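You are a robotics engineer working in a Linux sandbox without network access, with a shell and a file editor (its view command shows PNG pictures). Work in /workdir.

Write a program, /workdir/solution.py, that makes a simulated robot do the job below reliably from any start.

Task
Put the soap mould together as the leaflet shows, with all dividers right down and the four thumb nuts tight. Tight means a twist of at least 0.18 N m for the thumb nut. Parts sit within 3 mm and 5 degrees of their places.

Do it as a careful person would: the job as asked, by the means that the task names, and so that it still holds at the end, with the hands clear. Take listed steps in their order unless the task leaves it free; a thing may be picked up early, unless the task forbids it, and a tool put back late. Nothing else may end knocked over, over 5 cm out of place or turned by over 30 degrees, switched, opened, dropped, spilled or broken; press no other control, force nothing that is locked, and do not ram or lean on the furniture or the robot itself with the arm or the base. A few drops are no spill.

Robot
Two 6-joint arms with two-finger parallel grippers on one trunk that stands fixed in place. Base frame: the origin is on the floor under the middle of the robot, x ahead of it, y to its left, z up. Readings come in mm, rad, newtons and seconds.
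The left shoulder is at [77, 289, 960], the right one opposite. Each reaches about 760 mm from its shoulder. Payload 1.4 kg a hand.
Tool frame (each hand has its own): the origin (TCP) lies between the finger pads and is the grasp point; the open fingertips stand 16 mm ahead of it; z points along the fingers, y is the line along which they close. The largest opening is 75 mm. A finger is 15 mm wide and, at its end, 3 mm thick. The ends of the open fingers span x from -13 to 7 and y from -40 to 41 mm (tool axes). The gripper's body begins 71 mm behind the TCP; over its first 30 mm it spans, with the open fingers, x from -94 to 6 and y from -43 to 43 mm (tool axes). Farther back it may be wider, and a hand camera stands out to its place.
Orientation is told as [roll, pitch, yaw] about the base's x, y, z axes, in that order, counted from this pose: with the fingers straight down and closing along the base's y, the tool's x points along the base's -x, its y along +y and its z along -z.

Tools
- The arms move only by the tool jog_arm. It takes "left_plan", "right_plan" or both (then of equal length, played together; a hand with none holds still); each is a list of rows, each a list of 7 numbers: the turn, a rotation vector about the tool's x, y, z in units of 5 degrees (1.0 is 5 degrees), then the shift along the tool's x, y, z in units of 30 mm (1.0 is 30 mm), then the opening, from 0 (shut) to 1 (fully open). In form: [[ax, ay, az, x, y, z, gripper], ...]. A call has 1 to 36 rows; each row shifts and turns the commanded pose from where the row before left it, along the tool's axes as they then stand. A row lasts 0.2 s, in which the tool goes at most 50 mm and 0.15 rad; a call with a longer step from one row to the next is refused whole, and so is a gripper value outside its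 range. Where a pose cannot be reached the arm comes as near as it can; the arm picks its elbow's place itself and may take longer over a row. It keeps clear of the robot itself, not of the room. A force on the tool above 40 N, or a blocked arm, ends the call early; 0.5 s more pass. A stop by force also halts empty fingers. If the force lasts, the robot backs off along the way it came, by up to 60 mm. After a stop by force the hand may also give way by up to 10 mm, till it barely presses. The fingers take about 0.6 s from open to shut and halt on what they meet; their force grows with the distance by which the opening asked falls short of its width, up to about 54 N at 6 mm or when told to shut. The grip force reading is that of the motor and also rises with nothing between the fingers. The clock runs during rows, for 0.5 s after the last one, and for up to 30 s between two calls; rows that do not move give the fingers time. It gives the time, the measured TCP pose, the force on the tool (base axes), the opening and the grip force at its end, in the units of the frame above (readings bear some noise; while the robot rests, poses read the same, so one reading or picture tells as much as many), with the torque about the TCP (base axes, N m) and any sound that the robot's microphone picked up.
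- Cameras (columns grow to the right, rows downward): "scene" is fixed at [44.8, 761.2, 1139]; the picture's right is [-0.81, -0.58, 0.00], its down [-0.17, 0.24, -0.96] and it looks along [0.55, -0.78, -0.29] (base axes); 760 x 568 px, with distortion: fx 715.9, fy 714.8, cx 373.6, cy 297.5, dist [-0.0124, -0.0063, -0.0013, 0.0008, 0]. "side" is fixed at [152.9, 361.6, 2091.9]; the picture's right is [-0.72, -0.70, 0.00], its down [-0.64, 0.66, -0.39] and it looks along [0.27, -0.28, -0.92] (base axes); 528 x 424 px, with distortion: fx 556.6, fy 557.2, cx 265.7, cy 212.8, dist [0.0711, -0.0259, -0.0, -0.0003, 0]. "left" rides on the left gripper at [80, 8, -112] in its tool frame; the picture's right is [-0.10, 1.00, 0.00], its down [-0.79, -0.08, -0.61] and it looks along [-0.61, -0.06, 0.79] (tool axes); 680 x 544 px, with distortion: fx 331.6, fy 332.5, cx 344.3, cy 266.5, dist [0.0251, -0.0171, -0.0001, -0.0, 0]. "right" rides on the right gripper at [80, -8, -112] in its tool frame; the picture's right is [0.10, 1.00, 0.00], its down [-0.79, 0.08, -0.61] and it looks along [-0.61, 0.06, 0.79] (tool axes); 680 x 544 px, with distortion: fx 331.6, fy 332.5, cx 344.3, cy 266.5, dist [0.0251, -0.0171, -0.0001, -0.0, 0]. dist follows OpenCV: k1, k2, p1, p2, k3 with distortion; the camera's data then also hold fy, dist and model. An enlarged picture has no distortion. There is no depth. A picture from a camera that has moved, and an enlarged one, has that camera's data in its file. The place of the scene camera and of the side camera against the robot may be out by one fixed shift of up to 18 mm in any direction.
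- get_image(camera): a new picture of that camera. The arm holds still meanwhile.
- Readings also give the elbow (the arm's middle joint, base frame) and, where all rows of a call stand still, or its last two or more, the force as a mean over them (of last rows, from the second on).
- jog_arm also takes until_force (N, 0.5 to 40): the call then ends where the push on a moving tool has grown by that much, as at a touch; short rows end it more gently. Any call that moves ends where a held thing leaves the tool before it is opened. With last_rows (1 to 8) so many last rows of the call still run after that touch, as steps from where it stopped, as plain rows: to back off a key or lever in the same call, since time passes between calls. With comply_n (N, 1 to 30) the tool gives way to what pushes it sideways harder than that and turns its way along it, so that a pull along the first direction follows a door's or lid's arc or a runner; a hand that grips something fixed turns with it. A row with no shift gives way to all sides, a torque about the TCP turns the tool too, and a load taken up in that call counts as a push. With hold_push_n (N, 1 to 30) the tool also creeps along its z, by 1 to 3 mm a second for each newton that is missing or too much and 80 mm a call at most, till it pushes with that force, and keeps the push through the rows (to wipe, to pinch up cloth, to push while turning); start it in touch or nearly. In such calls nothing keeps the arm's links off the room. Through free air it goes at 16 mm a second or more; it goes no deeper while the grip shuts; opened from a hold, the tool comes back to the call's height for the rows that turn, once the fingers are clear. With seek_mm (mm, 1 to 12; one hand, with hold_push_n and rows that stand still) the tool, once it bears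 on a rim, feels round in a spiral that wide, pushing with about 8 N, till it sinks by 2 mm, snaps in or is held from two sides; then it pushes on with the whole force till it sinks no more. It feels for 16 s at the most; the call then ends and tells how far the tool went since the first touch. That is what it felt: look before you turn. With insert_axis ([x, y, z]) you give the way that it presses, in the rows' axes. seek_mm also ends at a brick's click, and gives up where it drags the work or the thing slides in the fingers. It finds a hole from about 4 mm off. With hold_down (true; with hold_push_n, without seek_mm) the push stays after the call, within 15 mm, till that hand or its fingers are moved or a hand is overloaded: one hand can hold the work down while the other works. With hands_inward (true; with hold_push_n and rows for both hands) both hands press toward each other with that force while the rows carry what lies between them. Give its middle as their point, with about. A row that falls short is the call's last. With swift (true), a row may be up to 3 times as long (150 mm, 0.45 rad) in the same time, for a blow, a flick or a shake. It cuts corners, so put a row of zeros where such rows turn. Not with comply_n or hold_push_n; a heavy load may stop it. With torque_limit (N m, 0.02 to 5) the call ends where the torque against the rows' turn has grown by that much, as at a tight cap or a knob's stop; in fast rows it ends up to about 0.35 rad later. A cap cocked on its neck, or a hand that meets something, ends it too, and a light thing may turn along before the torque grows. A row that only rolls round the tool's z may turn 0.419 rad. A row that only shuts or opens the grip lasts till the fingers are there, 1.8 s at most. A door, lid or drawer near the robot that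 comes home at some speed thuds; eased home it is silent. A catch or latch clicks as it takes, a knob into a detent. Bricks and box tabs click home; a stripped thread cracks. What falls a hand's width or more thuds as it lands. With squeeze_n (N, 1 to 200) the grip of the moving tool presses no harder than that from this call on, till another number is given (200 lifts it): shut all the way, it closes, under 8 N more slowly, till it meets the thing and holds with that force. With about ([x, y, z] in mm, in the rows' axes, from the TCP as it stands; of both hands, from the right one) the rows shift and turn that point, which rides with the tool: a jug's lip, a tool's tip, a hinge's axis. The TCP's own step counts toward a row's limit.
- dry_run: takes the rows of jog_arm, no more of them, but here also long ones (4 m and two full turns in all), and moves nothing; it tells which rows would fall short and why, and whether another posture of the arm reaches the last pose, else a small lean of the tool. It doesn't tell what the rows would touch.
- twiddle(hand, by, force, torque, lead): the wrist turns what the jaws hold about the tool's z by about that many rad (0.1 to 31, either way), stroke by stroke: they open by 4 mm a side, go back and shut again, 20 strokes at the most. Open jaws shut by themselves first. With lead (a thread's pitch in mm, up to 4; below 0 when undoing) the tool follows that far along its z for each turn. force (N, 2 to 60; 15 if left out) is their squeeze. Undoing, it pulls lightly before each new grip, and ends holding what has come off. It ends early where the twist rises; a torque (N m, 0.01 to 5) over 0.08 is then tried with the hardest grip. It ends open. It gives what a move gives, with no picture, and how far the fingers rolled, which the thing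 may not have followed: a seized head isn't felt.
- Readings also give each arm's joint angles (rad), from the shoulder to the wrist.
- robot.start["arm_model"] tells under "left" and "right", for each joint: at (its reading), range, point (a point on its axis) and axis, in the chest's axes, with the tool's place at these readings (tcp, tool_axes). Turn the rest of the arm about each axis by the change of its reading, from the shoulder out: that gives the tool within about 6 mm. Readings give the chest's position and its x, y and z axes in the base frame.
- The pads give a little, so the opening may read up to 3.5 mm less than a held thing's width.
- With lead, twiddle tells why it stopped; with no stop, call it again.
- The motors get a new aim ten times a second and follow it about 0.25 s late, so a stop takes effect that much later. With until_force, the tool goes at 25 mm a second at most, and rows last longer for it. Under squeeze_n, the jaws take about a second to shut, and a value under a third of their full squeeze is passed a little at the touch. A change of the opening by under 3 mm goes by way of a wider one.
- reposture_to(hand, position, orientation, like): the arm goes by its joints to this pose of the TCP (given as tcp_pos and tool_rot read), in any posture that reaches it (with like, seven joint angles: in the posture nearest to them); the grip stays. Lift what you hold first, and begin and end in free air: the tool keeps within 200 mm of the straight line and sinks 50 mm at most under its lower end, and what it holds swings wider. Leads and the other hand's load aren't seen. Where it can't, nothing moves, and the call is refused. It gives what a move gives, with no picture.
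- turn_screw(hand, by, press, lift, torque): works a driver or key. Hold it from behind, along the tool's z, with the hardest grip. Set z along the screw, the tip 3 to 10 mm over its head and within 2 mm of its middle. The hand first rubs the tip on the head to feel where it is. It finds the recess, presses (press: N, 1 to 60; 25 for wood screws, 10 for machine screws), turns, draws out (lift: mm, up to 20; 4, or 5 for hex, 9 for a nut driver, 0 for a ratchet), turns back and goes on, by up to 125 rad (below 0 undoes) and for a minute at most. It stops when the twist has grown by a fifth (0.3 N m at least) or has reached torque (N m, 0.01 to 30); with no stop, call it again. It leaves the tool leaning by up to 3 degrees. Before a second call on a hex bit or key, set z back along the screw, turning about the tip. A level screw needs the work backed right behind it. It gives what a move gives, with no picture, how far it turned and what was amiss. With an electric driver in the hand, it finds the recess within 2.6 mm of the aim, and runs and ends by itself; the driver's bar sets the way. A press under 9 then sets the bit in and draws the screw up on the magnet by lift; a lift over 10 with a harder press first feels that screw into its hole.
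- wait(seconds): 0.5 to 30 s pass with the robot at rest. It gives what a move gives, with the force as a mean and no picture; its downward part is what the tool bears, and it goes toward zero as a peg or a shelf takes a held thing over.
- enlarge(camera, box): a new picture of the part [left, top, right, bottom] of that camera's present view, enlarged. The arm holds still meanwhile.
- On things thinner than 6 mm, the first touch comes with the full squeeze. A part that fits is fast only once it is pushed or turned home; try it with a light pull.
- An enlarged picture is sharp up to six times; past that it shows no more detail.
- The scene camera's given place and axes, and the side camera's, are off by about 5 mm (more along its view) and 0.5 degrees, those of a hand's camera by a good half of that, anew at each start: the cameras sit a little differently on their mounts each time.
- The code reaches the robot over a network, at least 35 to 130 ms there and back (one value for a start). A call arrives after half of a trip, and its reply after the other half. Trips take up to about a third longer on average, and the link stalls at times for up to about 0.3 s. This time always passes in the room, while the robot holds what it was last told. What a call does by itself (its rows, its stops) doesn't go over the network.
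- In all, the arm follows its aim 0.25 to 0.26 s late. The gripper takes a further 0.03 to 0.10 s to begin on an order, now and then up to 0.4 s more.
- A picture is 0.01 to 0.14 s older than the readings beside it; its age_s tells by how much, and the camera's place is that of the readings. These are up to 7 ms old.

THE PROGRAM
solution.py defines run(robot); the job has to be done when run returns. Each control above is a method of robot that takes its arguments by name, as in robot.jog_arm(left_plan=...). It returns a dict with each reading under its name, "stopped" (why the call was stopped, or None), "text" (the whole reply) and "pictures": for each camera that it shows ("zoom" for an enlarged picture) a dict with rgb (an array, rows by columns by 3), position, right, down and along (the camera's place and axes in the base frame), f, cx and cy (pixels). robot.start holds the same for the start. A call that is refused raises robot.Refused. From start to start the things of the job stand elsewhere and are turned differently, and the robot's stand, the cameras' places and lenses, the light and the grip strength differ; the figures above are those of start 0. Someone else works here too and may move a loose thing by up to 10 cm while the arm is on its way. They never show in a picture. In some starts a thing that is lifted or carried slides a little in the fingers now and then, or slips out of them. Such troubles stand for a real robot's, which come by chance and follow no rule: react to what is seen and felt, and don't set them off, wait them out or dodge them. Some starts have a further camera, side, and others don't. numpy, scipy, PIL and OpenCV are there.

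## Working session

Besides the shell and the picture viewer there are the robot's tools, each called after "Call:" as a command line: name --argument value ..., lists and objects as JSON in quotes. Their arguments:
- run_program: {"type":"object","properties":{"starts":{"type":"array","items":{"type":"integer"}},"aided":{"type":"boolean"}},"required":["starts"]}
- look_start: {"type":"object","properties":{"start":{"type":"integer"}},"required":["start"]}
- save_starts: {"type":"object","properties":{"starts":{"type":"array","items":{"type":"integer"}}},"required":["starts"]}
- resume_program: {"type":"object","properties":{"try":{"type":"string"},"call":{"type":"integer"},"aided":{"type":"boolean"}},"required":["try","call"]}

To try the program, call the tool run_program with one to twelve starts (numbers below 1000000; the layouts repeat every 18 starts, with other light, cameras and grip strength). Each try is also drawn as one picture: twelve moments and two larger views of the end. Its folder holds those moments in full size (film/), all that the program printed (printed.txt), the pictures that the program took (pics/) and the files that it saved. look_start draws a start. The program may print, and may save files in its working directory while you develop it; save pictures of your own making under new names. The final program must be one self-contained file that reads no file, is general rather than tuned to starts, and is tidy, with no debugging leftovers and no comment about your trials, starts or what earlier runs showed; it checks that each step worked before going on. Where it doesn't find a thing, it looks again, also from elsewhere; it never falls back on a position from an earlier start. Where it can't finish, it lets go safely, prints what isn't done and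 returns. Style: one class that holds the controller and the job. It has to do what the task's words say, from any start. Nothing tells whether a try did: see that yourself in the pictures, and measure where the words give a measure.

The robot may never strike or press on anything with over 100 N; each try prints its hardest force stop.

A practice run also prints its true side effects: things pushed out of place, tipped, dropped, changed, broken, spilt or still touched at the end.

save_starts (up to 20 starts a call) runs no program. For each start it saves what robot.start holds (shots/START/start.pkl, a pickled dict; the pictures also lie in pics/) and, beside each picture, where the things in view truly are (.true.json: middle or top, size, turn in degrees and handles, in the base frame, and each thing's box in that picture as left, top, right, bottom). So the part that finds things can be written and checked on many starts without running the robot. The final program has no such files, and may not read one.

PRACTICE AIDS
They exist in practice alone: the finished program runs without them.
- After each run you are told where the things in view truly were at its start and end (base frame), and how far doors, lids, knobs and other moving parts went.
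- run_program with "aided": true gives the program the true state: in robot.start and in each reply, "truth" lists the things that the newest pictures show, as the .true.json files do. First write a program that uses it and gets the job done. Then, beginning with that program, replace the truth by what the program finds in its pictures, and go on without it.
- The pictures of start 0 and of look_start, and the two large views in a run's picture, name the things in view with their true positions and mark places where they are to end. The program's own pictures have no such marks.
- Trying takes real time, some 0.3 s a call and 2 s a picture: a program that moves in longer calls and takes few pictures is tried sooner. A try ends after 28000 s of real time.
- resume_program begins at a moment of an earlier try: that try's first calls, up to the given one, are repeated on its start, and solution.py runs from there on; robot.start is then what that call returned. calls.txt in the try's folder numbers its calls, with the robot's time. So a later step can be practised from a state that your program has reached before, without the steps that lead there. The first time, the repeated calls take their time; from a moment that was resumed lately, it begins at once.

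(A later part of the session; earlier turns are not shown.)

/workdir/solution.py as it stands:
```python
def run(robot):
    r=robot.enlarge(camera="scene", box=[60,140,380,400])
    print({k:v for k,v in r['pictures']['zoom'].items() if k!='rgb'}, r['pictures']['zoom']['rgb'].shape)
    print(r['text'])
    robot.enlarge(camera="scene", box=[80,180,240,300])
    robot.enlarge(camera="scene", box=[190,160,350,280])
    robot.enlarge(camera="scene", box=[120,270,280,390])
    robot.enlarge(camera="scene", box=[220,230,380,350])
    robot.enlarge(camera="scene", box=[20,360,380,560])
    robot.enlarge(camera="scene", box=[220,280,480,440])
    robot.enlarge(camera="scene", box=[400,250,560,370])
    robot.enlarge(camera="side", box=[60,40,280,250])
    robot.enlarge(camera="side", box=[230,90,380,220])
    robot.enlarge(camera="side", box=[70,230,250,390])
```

Call:
run_program --starts '[0]' --aided true

```text
start 0: the program ran to its end; ended at 1 s after 11 calls; force stops 0; side effects: none; picture: runs/002_start0/film.png
truly, at the start (base frame, mm): mould base middle [584.0, 27.0, 779.0], turned -89.0 degrees; mould end middle [721.0, -286.0, 765.0], turned -136.0 degrees; mould side middle [650.0, 323.0, 766.0], turned -89.0 degrees; short divider middle [451.0, 265.0, 774.0], turned -89.0 degrees; mould end middle [585.0, -238.0, 766.0], turned -78.0 degrees; mould side middle [590.0, 322.0, 766.0], turned -89.0 degrees; short divider middle [457.0, -215.0, 774.0], turned -89.0 degrees; long divider middle [530.0, 321.0, 774.0], turned -89.0 degrees; thumb nut middle [527.0, -179.0, 755.0], turned -89.0 degrees; thumb nut middle [501.0, -227.0, 755.0], turned -116.0 degrees; thumb nut middle [527.0, -391.0, 755.0], turned 137.0 degrees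; thumb nut middle [576.0, -446.0, 748.0], turned -110.0 degrees; mould kit board middle [554.0, 26.0, 752.0], turned -89.0 degrees
truly, at the end (base frame, mm): mould base middle [584.0, 27.0, 779.0], turned -89.0 degrees; mould end middle [721.0, -286.0, 765.0], turned -136.0 degrees; mould side middle [650.0, 323.0, 766.0], turned -89.0 degrees; short divider middle [451.0, 265.0, 774.0], turned -89.0 degrees; mould end middle [585.0, -238.0, 766.0], turned -78.0 degrees; mould side middle [590.0, 322.0, 766.0], turned -89.0 degrees; short divider middle [457.0, -215.0, 774.0], turned -89.0 degrees; long divider middle [530.0, 321.0, 774.0], turned -89.0 degrees; thumb nut middle [527.0, -179.0, 755.0], turned -89.0 degrees; thumb nut middle [501.0, -227.0, 755.0], turned -116.0 degrees; thumb nut middle [527.0, -391.0, 755.0], turned 137.0 degrees; thumb nut middle [576.0, -446.0, 748.0], turned -110.0 degrees; mould kit board middle [554.0, 26.0, 752.0], turned -89.0 degrees
{'position': array([  44.8,  761.2, 1139. ]), 'right': array([-0.815 , -0.5795,  0.    ]), 'down': array([-0.1687,  0.2372, -0.9567]), 'along': array([ 0.5544, -0.7797, -0.2911]), 'f': 1557.2, 'cx': 715.5, 'cy': 343.7, 'age_s': 0.06} (568, 760, 3)
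2.18 times; it has an f, cx and cy of its own
```

```bash
cd /workdir; ls -R runs/002_start0; cat runs/002_start0/calls.txt; cat runs/002_start0/printed.txt
```

```text
runs/002_start0:
calls.txt
film
film.png
pics
printed.txt
solution.py

runs/002_start0/film:
00_0s.png
01_0s.png
02_0s.png
03_0s.png
04_0s.png
05_0s.png
06_1s.png
07_1s.png
08_1s.png
09_1s.png
10_1s.png
11_1s.png

runs/002_start0/pics:
000_left.json
000_left.png
000_right.json
000_right.png
000_scene.json
000_scene.png
000_side.json
000_side.png
001_zoom.json
001_zoom.png
002_zoom.json
002_zoom.png
003_zoom.json
003_zoom.png
004_zoom.json
004_zoom.png
005_zoom.json
005_zoom.png
006_zoom.json
006_zoom.png
007_zoom.json
007_zoom.png
008_zoom.json
008_zoom.png
009_zoom.json
009_zoom.png
010_zoom.json
010_zoom.png
011_zoom.json
011_zoom.png
1 0.1 s enlarge
2 0.2 s enlarge
3 0.3 s enlarge
4 0.4 s enlarge
5 0.5 s enlarge
6 0.6 s enlarge
7 0.6 s enlarge
8 0.7 s enlarge
9 0.8 s enlarge
10 0.9 s enlarge
11 1.0 s enlarge
{'position': array([  44.8,  761.2, 1139. ]), 'right': array([-0.815 , -0.5795,  0.    ]), 'down': array([-0.1687,  0.2372, -0.9567]), 'along': array([ 0.5544, -0.7797, -0.2911]), 'f': 1557.2, 'cx': 715.5, 'cy': 343.7, 'age_s': 0.06} (568, 760, 3)
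2.18 times; it has an f, cx and cy of its own
```

View /workdir/runs/002_start0/film.png

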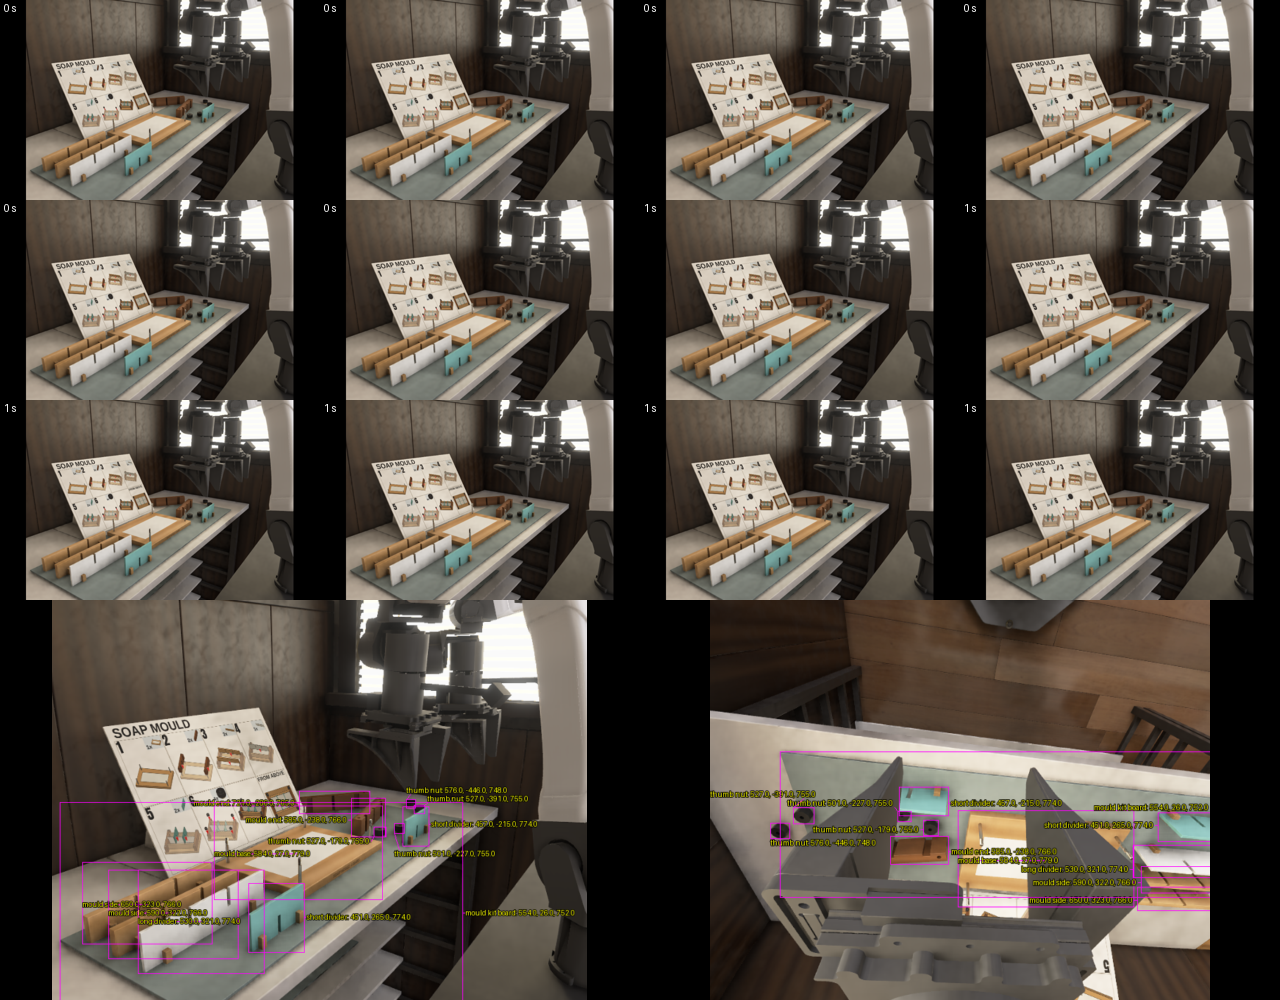

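View /workdir/runs/002_start0/pics/001_zoom.png

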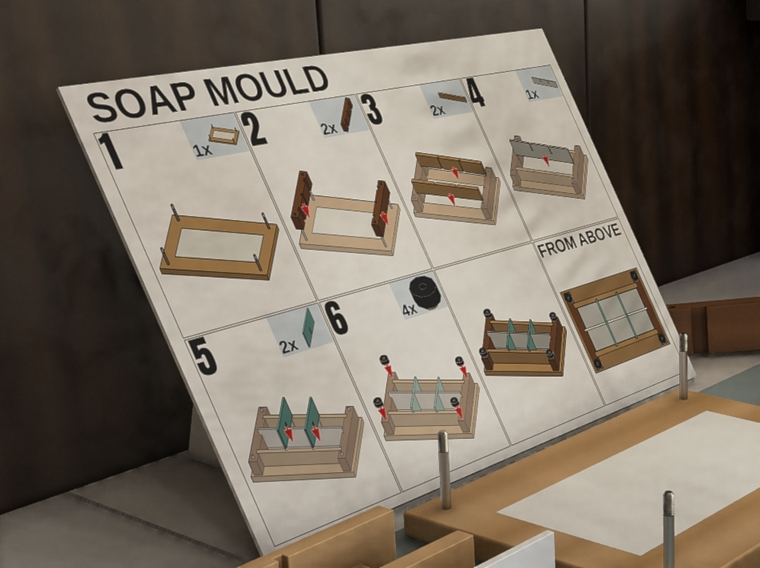

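```bash
cd /workdir; cat > tools/mont.py <<'E'
import sys,cv2,numpy as np
out=sys.argv[1]; cols=int(sys.argv[2]); sc=float(sys.argv[3]); fs=sys.argv[4:]
ims=[cv2.imread(f) for f in fs]
ims=[cv2.resize(i,None,fx=sc,fy=sc,interpolation=cv2.INTER_AREA if sc<1 else cv2.INTER_CUBIC) for i in ims]
h=max(i.shape[0] for i in ims); w=max(i.shape[1] for i in ims)
rows=(len(ims)+cols-1)//cols
M=np.zeros((rows*h,cols*w,3),np.uint8)
for k,i in enumerate(ims):
    r,c=divmod(k,cols); M[r*h:r*h+i.shape[0],c*w:c*w+i.shape[1]]=i
    lab='/'.join(fs[k].split('/')[-3:]).replace('/pics','').replace('.png','')[-28:]
    cv2.putText(M,lab,(c*w+3,r*h+12),0,0.4,(0,255,255),1)
cv2.imwrite(out,M)
E
mkdir -p v; P=runs/002_start0/pics; python3 tools/mont.py v/a.png 2 1 $P/002_zoom.png $P/003_zoom.png $P/004_zoom.png $P/005_zoom.png;  python3 tools/mont.py v/b.png 2 1 $P/006_zoom.png $P/007_zoom.png $P/008_zoom.png $P/010_zoom.png
```

```text
(no output)
```

View /workdir/v/a.png

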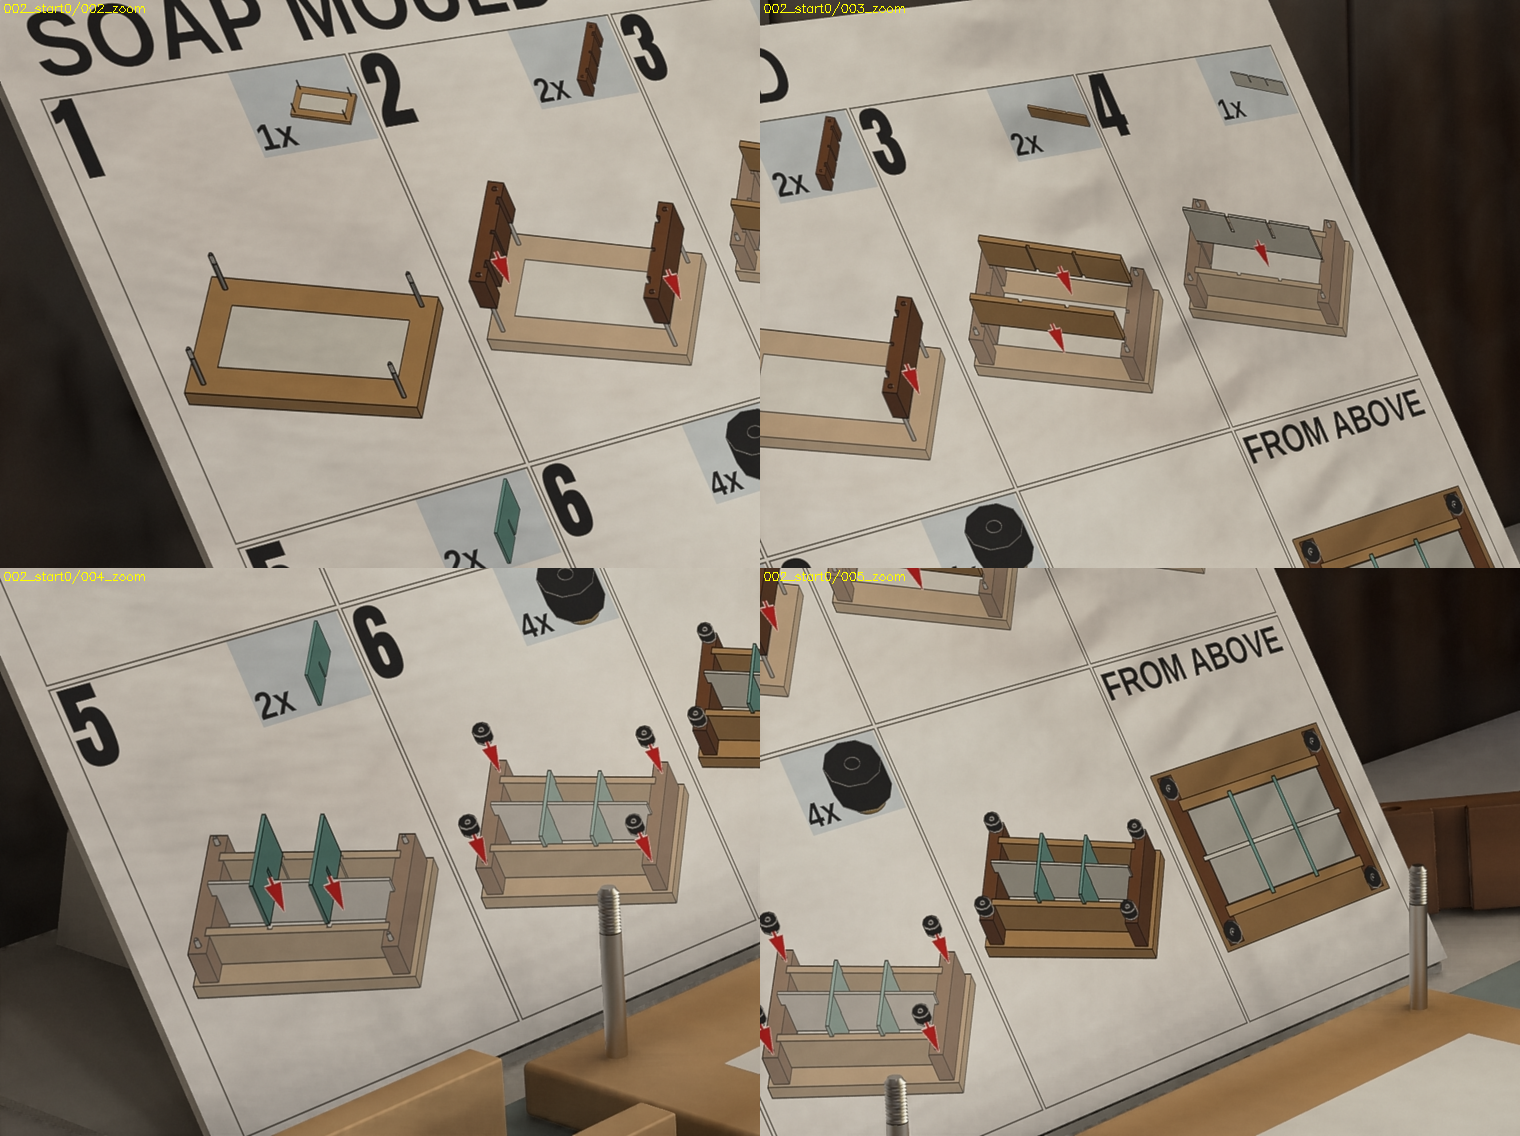

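View /workdir/v/b.png

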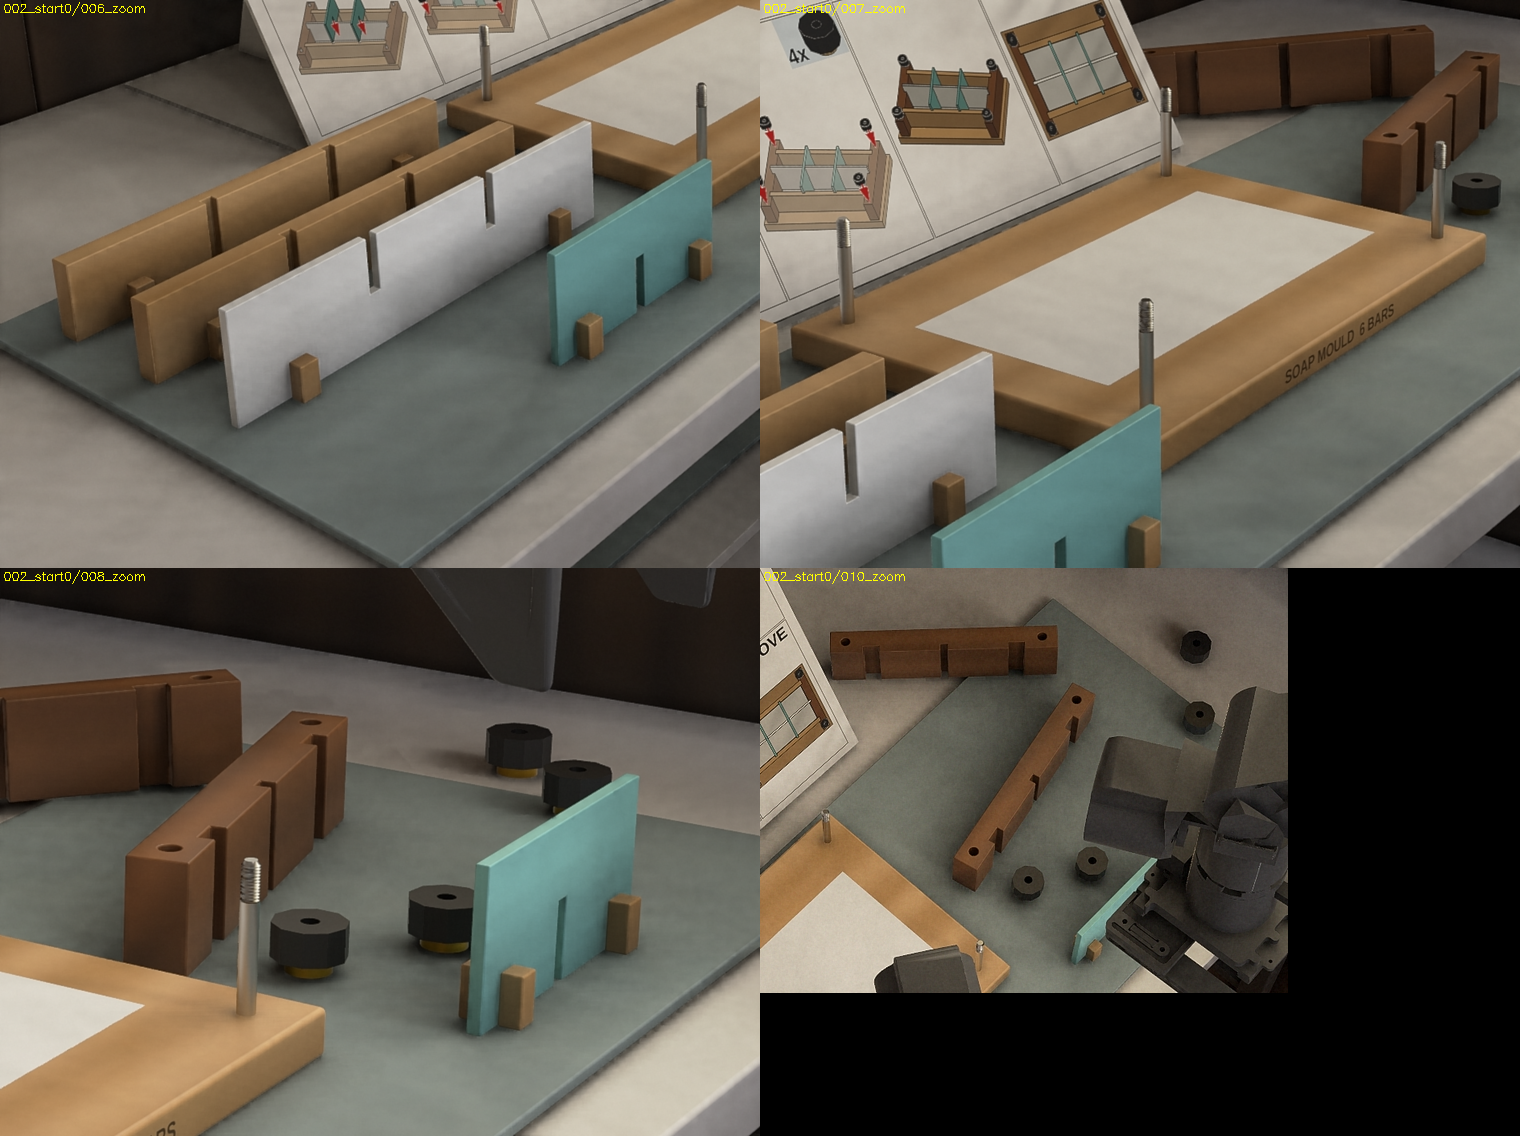

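```bash
cd /workdir; python3 tools/mont.py v/a.png 3 0.85 $(for i in 0 1 2 3 4 5 6 7 8; do echo shots/$i/pics/000_scene.png; done); python3 tools/mont.py v/b.png 3 0.85 $(for i in 9 10 11 12 13 14 15 16 17; do echo shots/$i/pics/000_scene.png; done); python3 tools/mont.py v/c.png 5 0.75 $(for i in $(seq 0 17); do echo shots/$i/pics/000_side.png; done)
```

```text
(no output)
```

View /workdir/v/a.png

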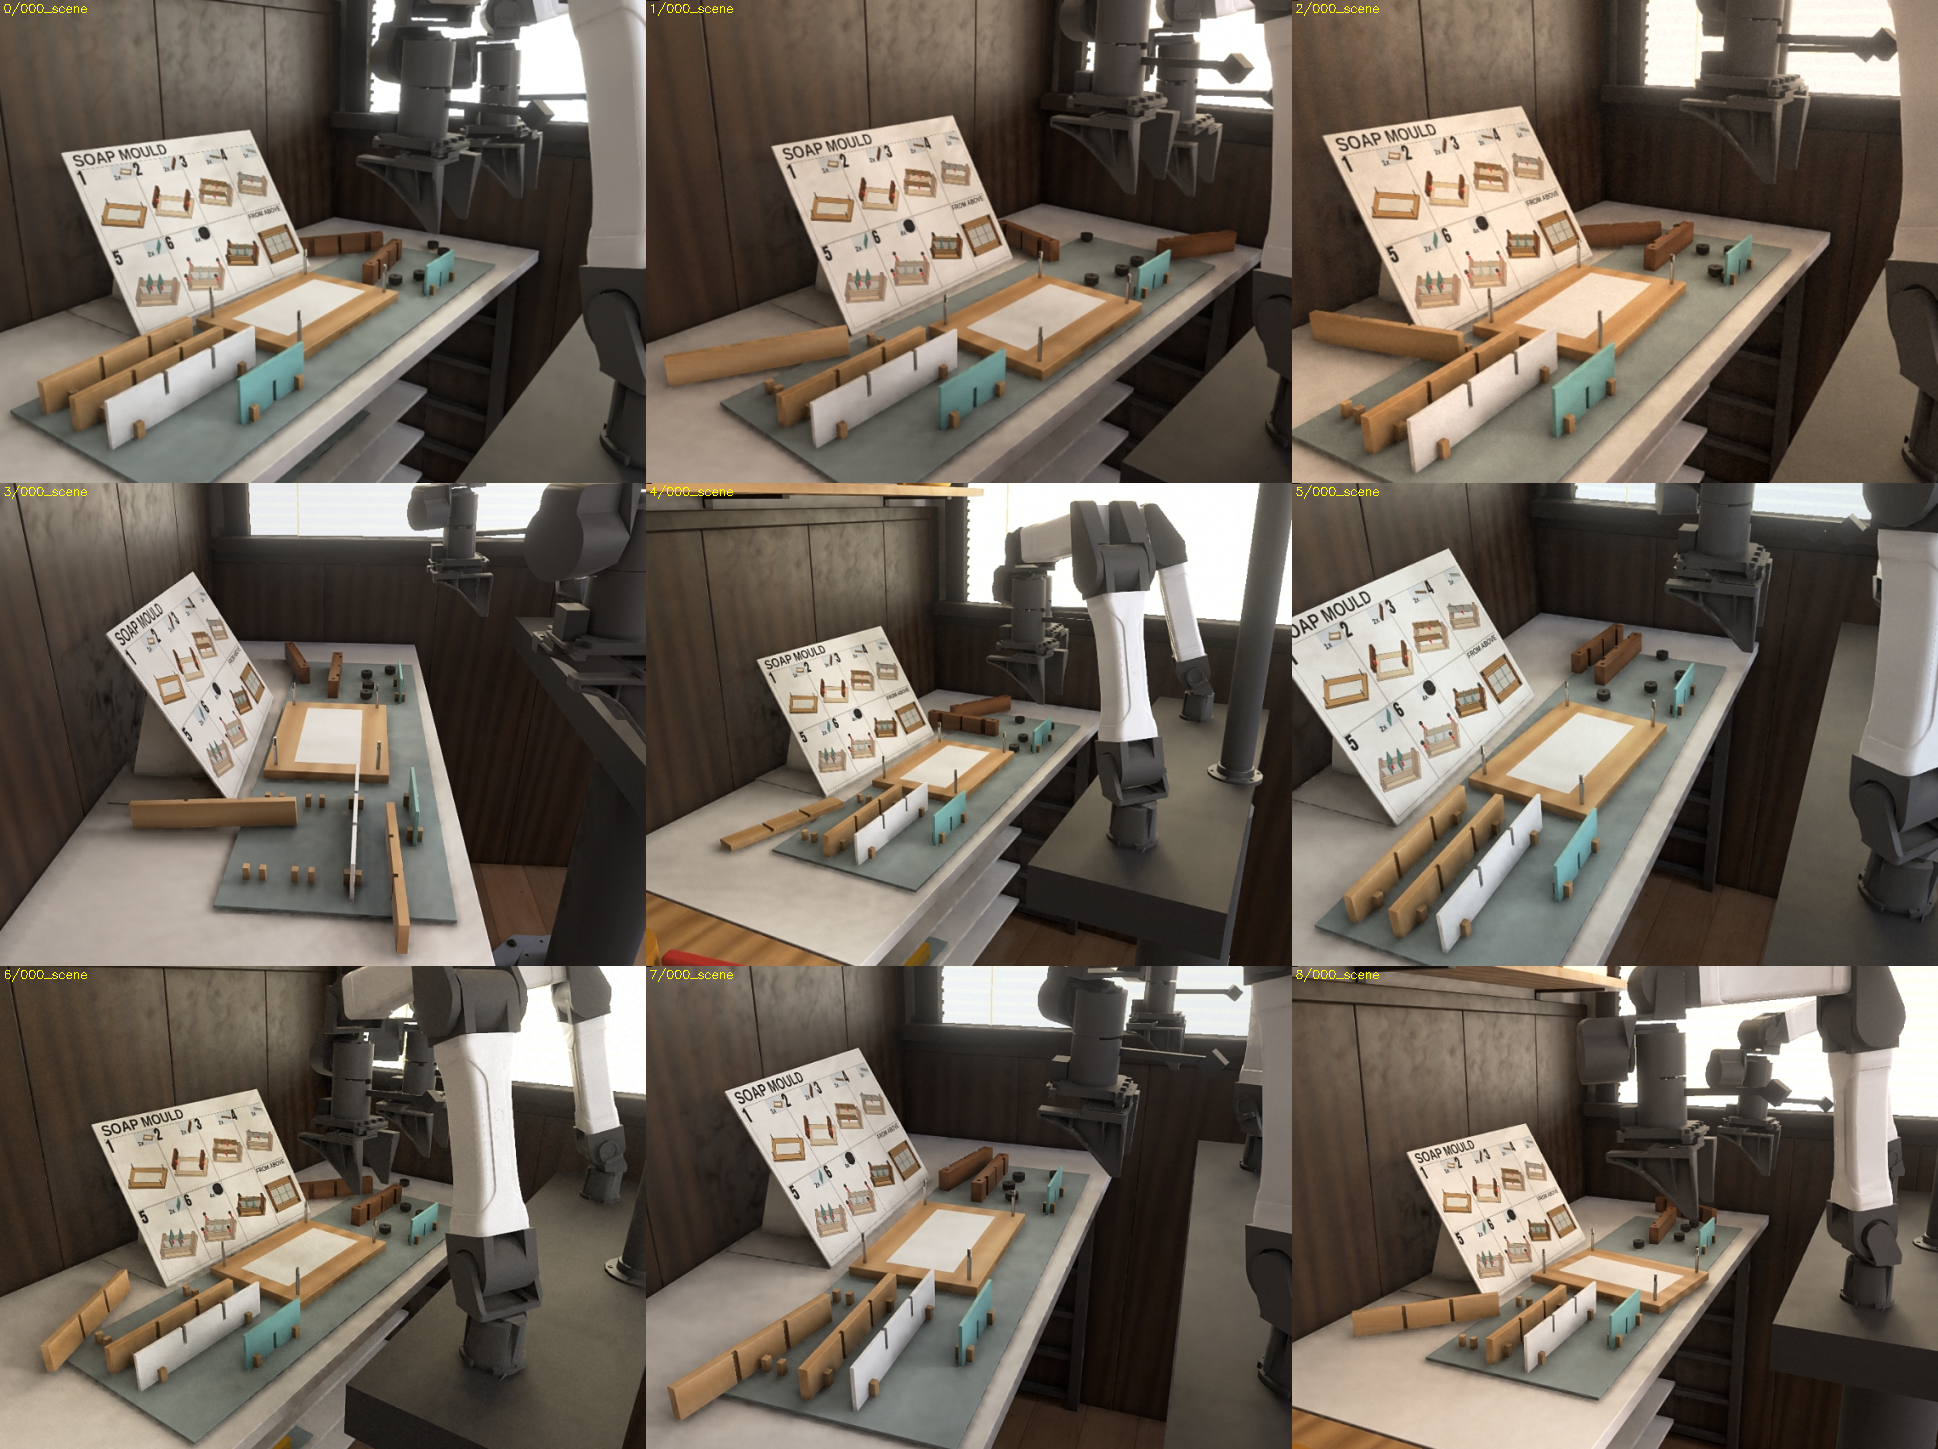

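View /workdir/v/b.png

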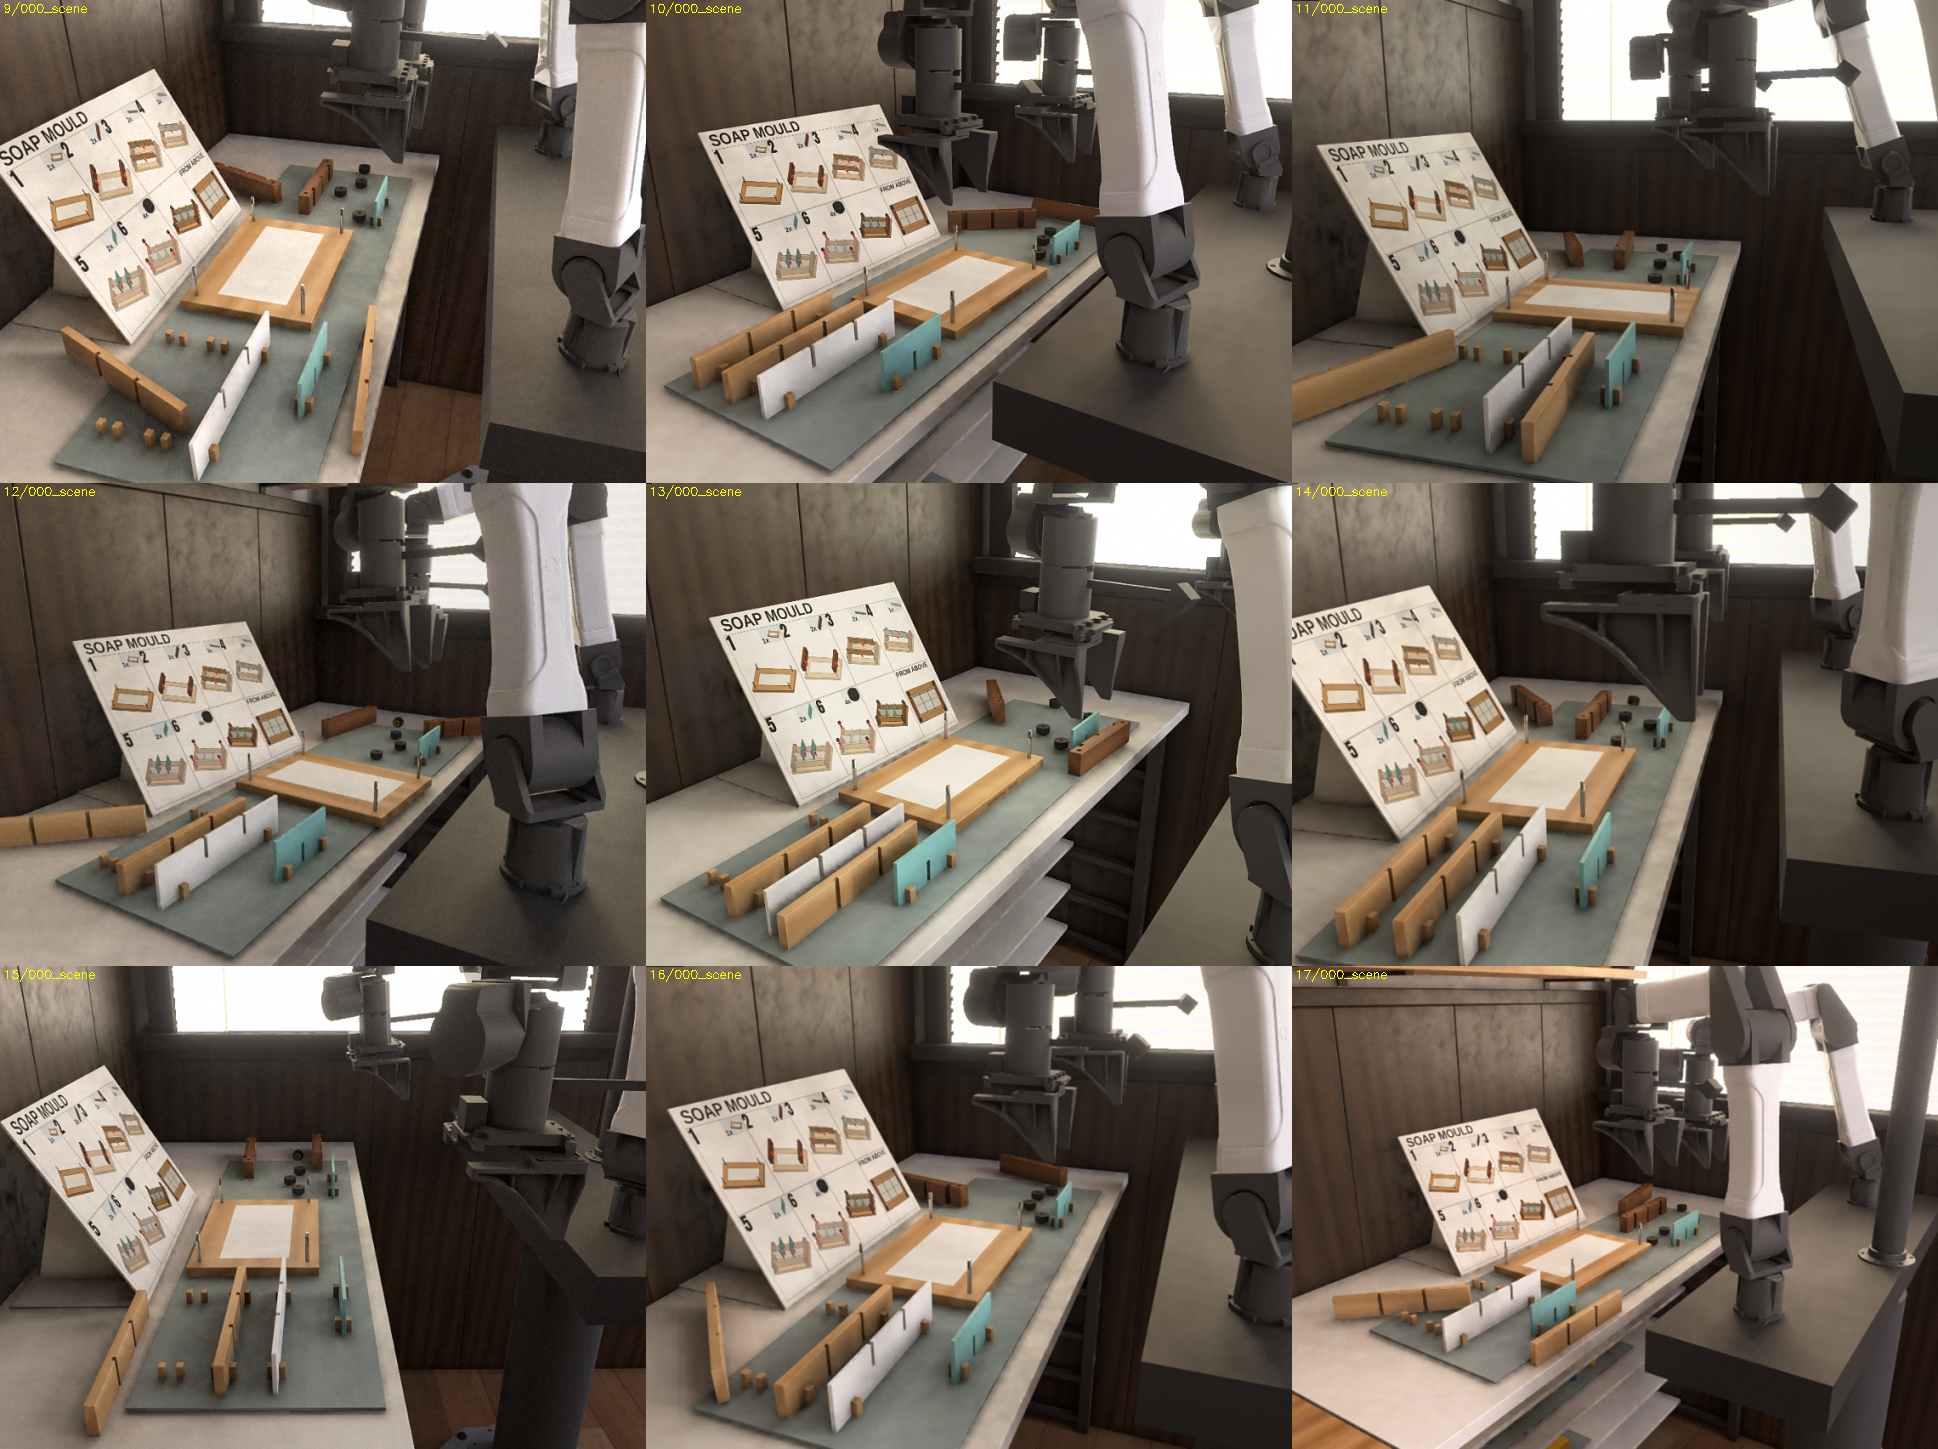

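View /workdir/v/c.png

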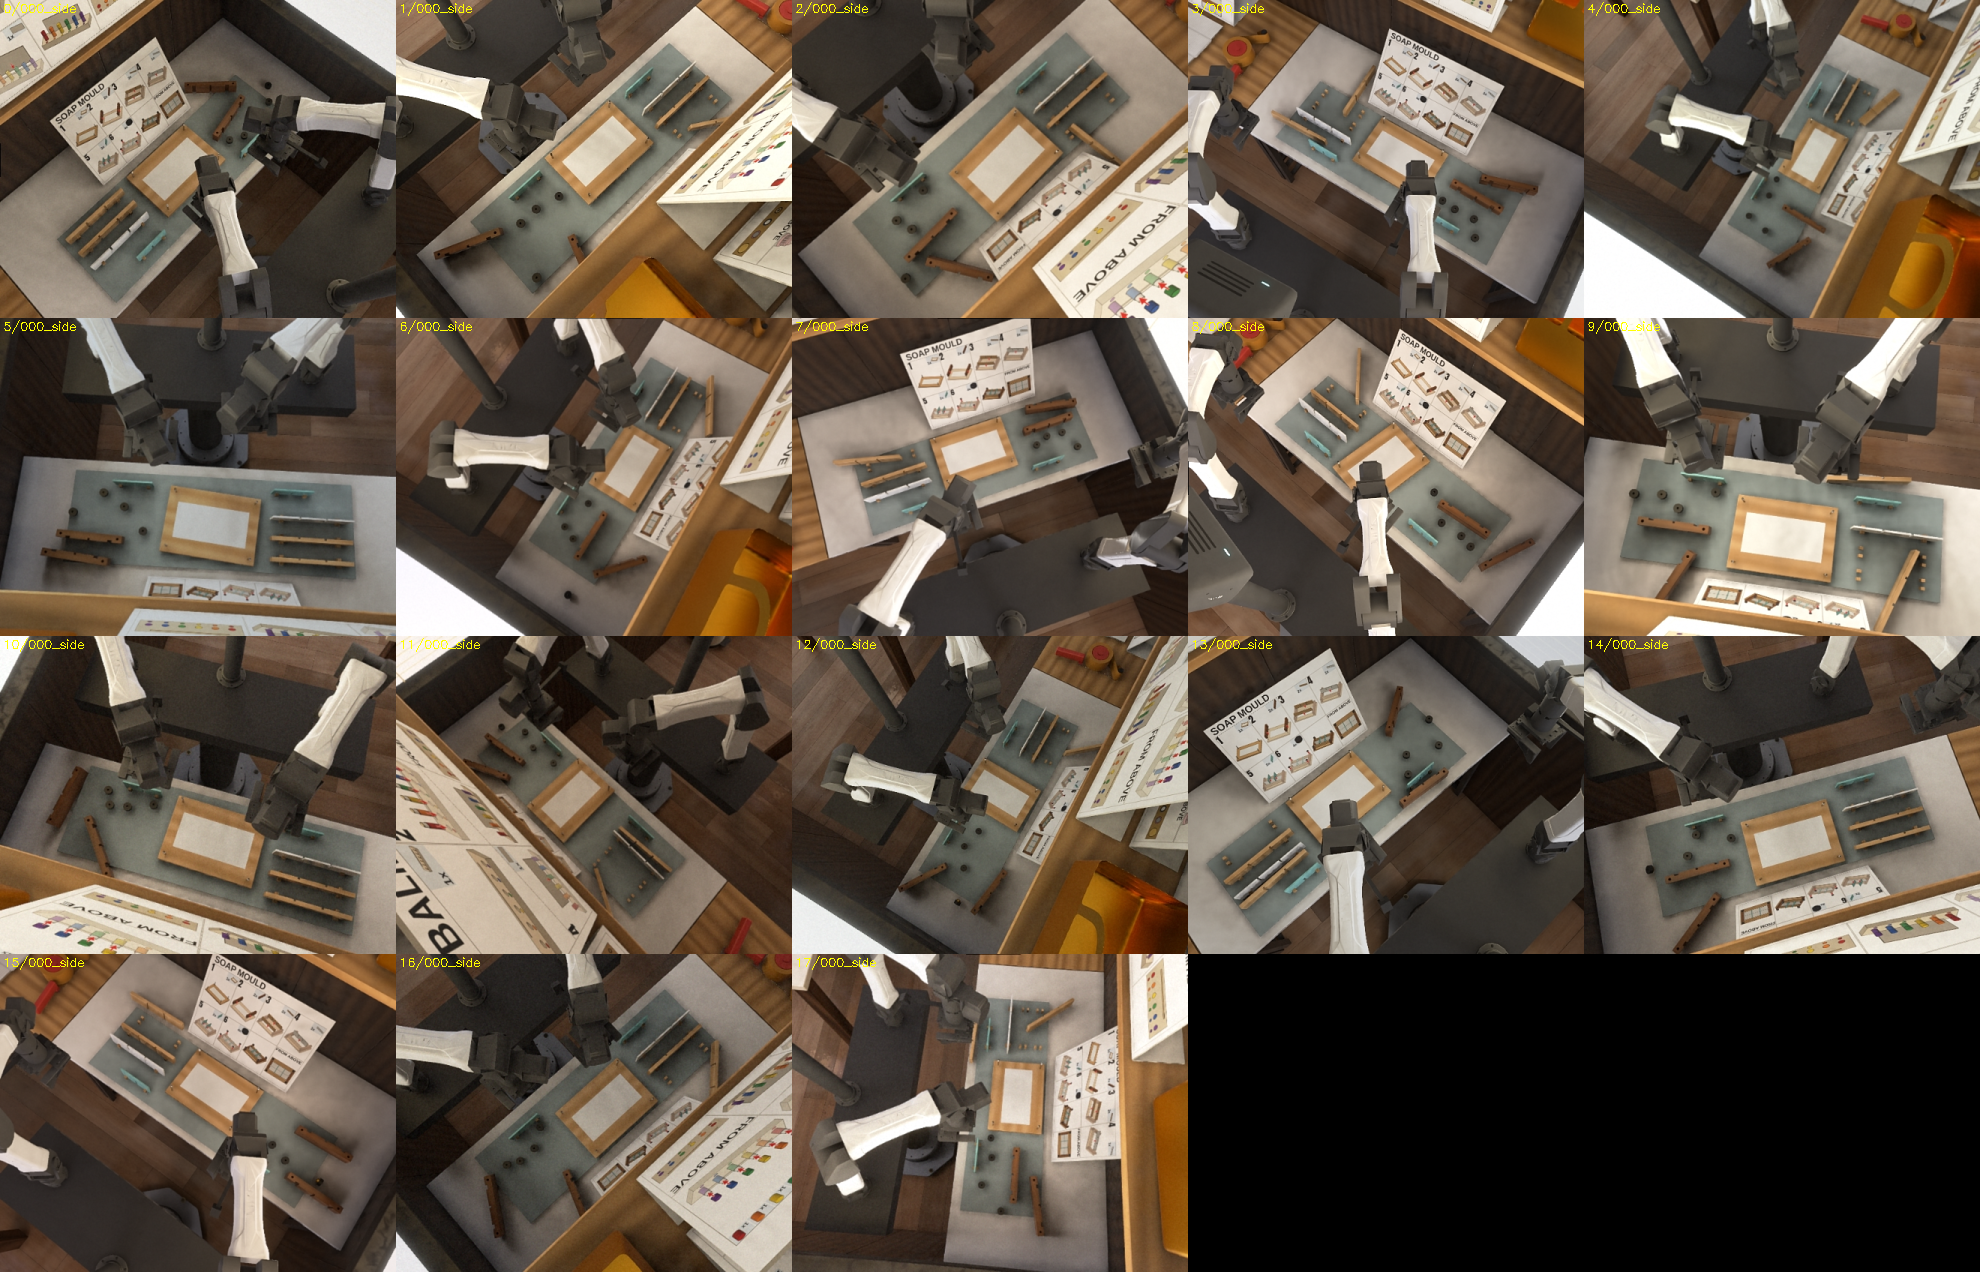

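```bash
cd /workdir
cat > tools/base.py <<'E'
import numpy as np, pickle, time, os
from scipy.spatial.transform import Rotation as Rot
R0=np.diag([-1.,1,-1])
def rpy(a): return Rot.from_euler('xyz',a).as_matrix()@R0
def pose(r,h):
    T=np.eye(4); T[:3,:3]=rpy(r[h+'_tool_rot']); T[:3,3]=r[h+'_tcp_pos']; return T
def mk(p,deg):
    T=np.eye(4); T[:3,:3]=rpy(np.radians(deg)); T[:3,3]=p; return T
def rows_to(A,B,g,mm=35,rad=0.12,nmin=1):
    rv=Rot.from_matrix(A[:3,:3].T@B[:3,:3]).as_rotvec(); d=B[:3,3]-A[:3,3]
    n=max(nmin,int(np.ceil(np.linalg.norm(d)/mm)),int(np.ceil(np.linalg.norm(rv)/rad)))
    rows=[];R=A[:3,:3]
    for i in range(n):
        rows.append([*(rv/n/np.radians(5)),*(R.T@d/n/30),g]); R=R@Rot.from_rotvec(rv/n).as_matrix()
    return [[float(x) for x in r] for r in rows]
class Dev:
    def __init__(s,robot):
        s.r=robot; s.last=robot.start; s.cmd={h:pose(robot.start,h) for h in('left','right')}; s.g={'left':1.,'right':1.}; s.log=[]
    def rec(s,kind,r,**k):
        s.log.append(dict(kind=kind,cmd={h:s.cmd[h].copy() for h in s.cmd},r={a:b for a,b in r.items() if a!='pictures'},pics={c:{a:b for a,b in p.items() if a!='rgb'} for c,p in r.get('pictures',{}).items()},**k))
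    def go(s,h,T,g=None,still=0,mm=35,rad=.12,nmin=1,**k):
        if g is not None: s.g[h]=g
        rows=rows_to(s.cmd[h],T,s.g[h],mm,rad,nmin)+[[0,0,0,0,0,0,s.g[h]]]*still
        t=time.time()
        for i in range(0,len(rows),36):
            r=s.r.jog_arm(**{h+'_plan':rows[i:i+36]},**k)
        s.cmd[h]=T.copy(); s.last=r; s.rec('jog',r,hand=h,wall=time.time()-t)
        P=pose(r,h)
        print(h,'cmd',T[:3,3].round(1),'err',(P[:3,3]-T[:3,3]).round(1),np.degrees(Rot.from_matrix(P[:3,:3]@T[:3,:3].T).as_rotvec()).round(2),'F',r[h+'_force'],r['stopped'],list(r.get('pictures',{})),round(time.time()-t,2))
        return r
    def zoom(s,c,box):
        t=time.time(); r=s.r.enlarge(camera=c,box=[int(x) for x in box]); s.rec('zoom',r,cam=c,box=box,wall=time.time()-t); return r
    def img(s,c):
        t=time.time(); r=s.r.get_image(camera=c); s.rec('img',r,cam=c,wall=time.time()-t); return r
    def save(s): pickle.dump(s.log,open('log.pkl','wb'))
E
cat tools/base.py > solution.py; cat >> solution.py <<'E'
def run(robot):
    d=Dev(robot); print(os.getcwd(), os.cpu_count())
    h='right'
    r=d.go(h,d.cmd[h],still=2); print(r['text']); print(r.keys())
    r=d.go(h,d.cmd[h],still=2)
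    T=mk([420,-100,900],[0,0,0]); d.go(h,T); d.go(h,T); d.go(h,T,still=5)
    r=d.img(h); print(r['text']); print(r.keys()); print(d.log[-1]['wall'],d.log[-1]['pics'])
    r=d.zoom(h,[0,0,680,544]); print(r['text']); print(d.log[-1]['wall'],d.log[-1]['pics'],r['pictures']['zoom']['rgb'].shape)
    r=d.zoom(h,[170,130,510,400]); print(r['text']); print(d.log[-1]['wall'],d.log[-1]['pics'],r['pictures']['zoom']['rgb'].shape)
    for ax in range(3):
        for sg in (1,-1):
            for i in range(8):
                T=T.copy(); T[ax,3]+=sg*1.5; d.go(h,T)
    for ax in range(3):
        for sg in (1,-1):
            for i in range(6):
                T=T.copy(); v=np.zeros(3); v[ax]=sg*np.radians(1); T[:3,:3]=Rot.from_rotvec(v).as_matrix()@T[:3,:3]; d.go(h,T)
    r=robot.dry_run(right_plan=rows_to(T,mk([800,-100,800],[0,0,0]),1,mm=100)); print(r)
    r=robot.dry_run(right_plan=rows_to(T,mk([420,-100,900],[0,0,170]),1,rad=.5)); print(r)
    d.save()
E
```

```text
(no output)
```

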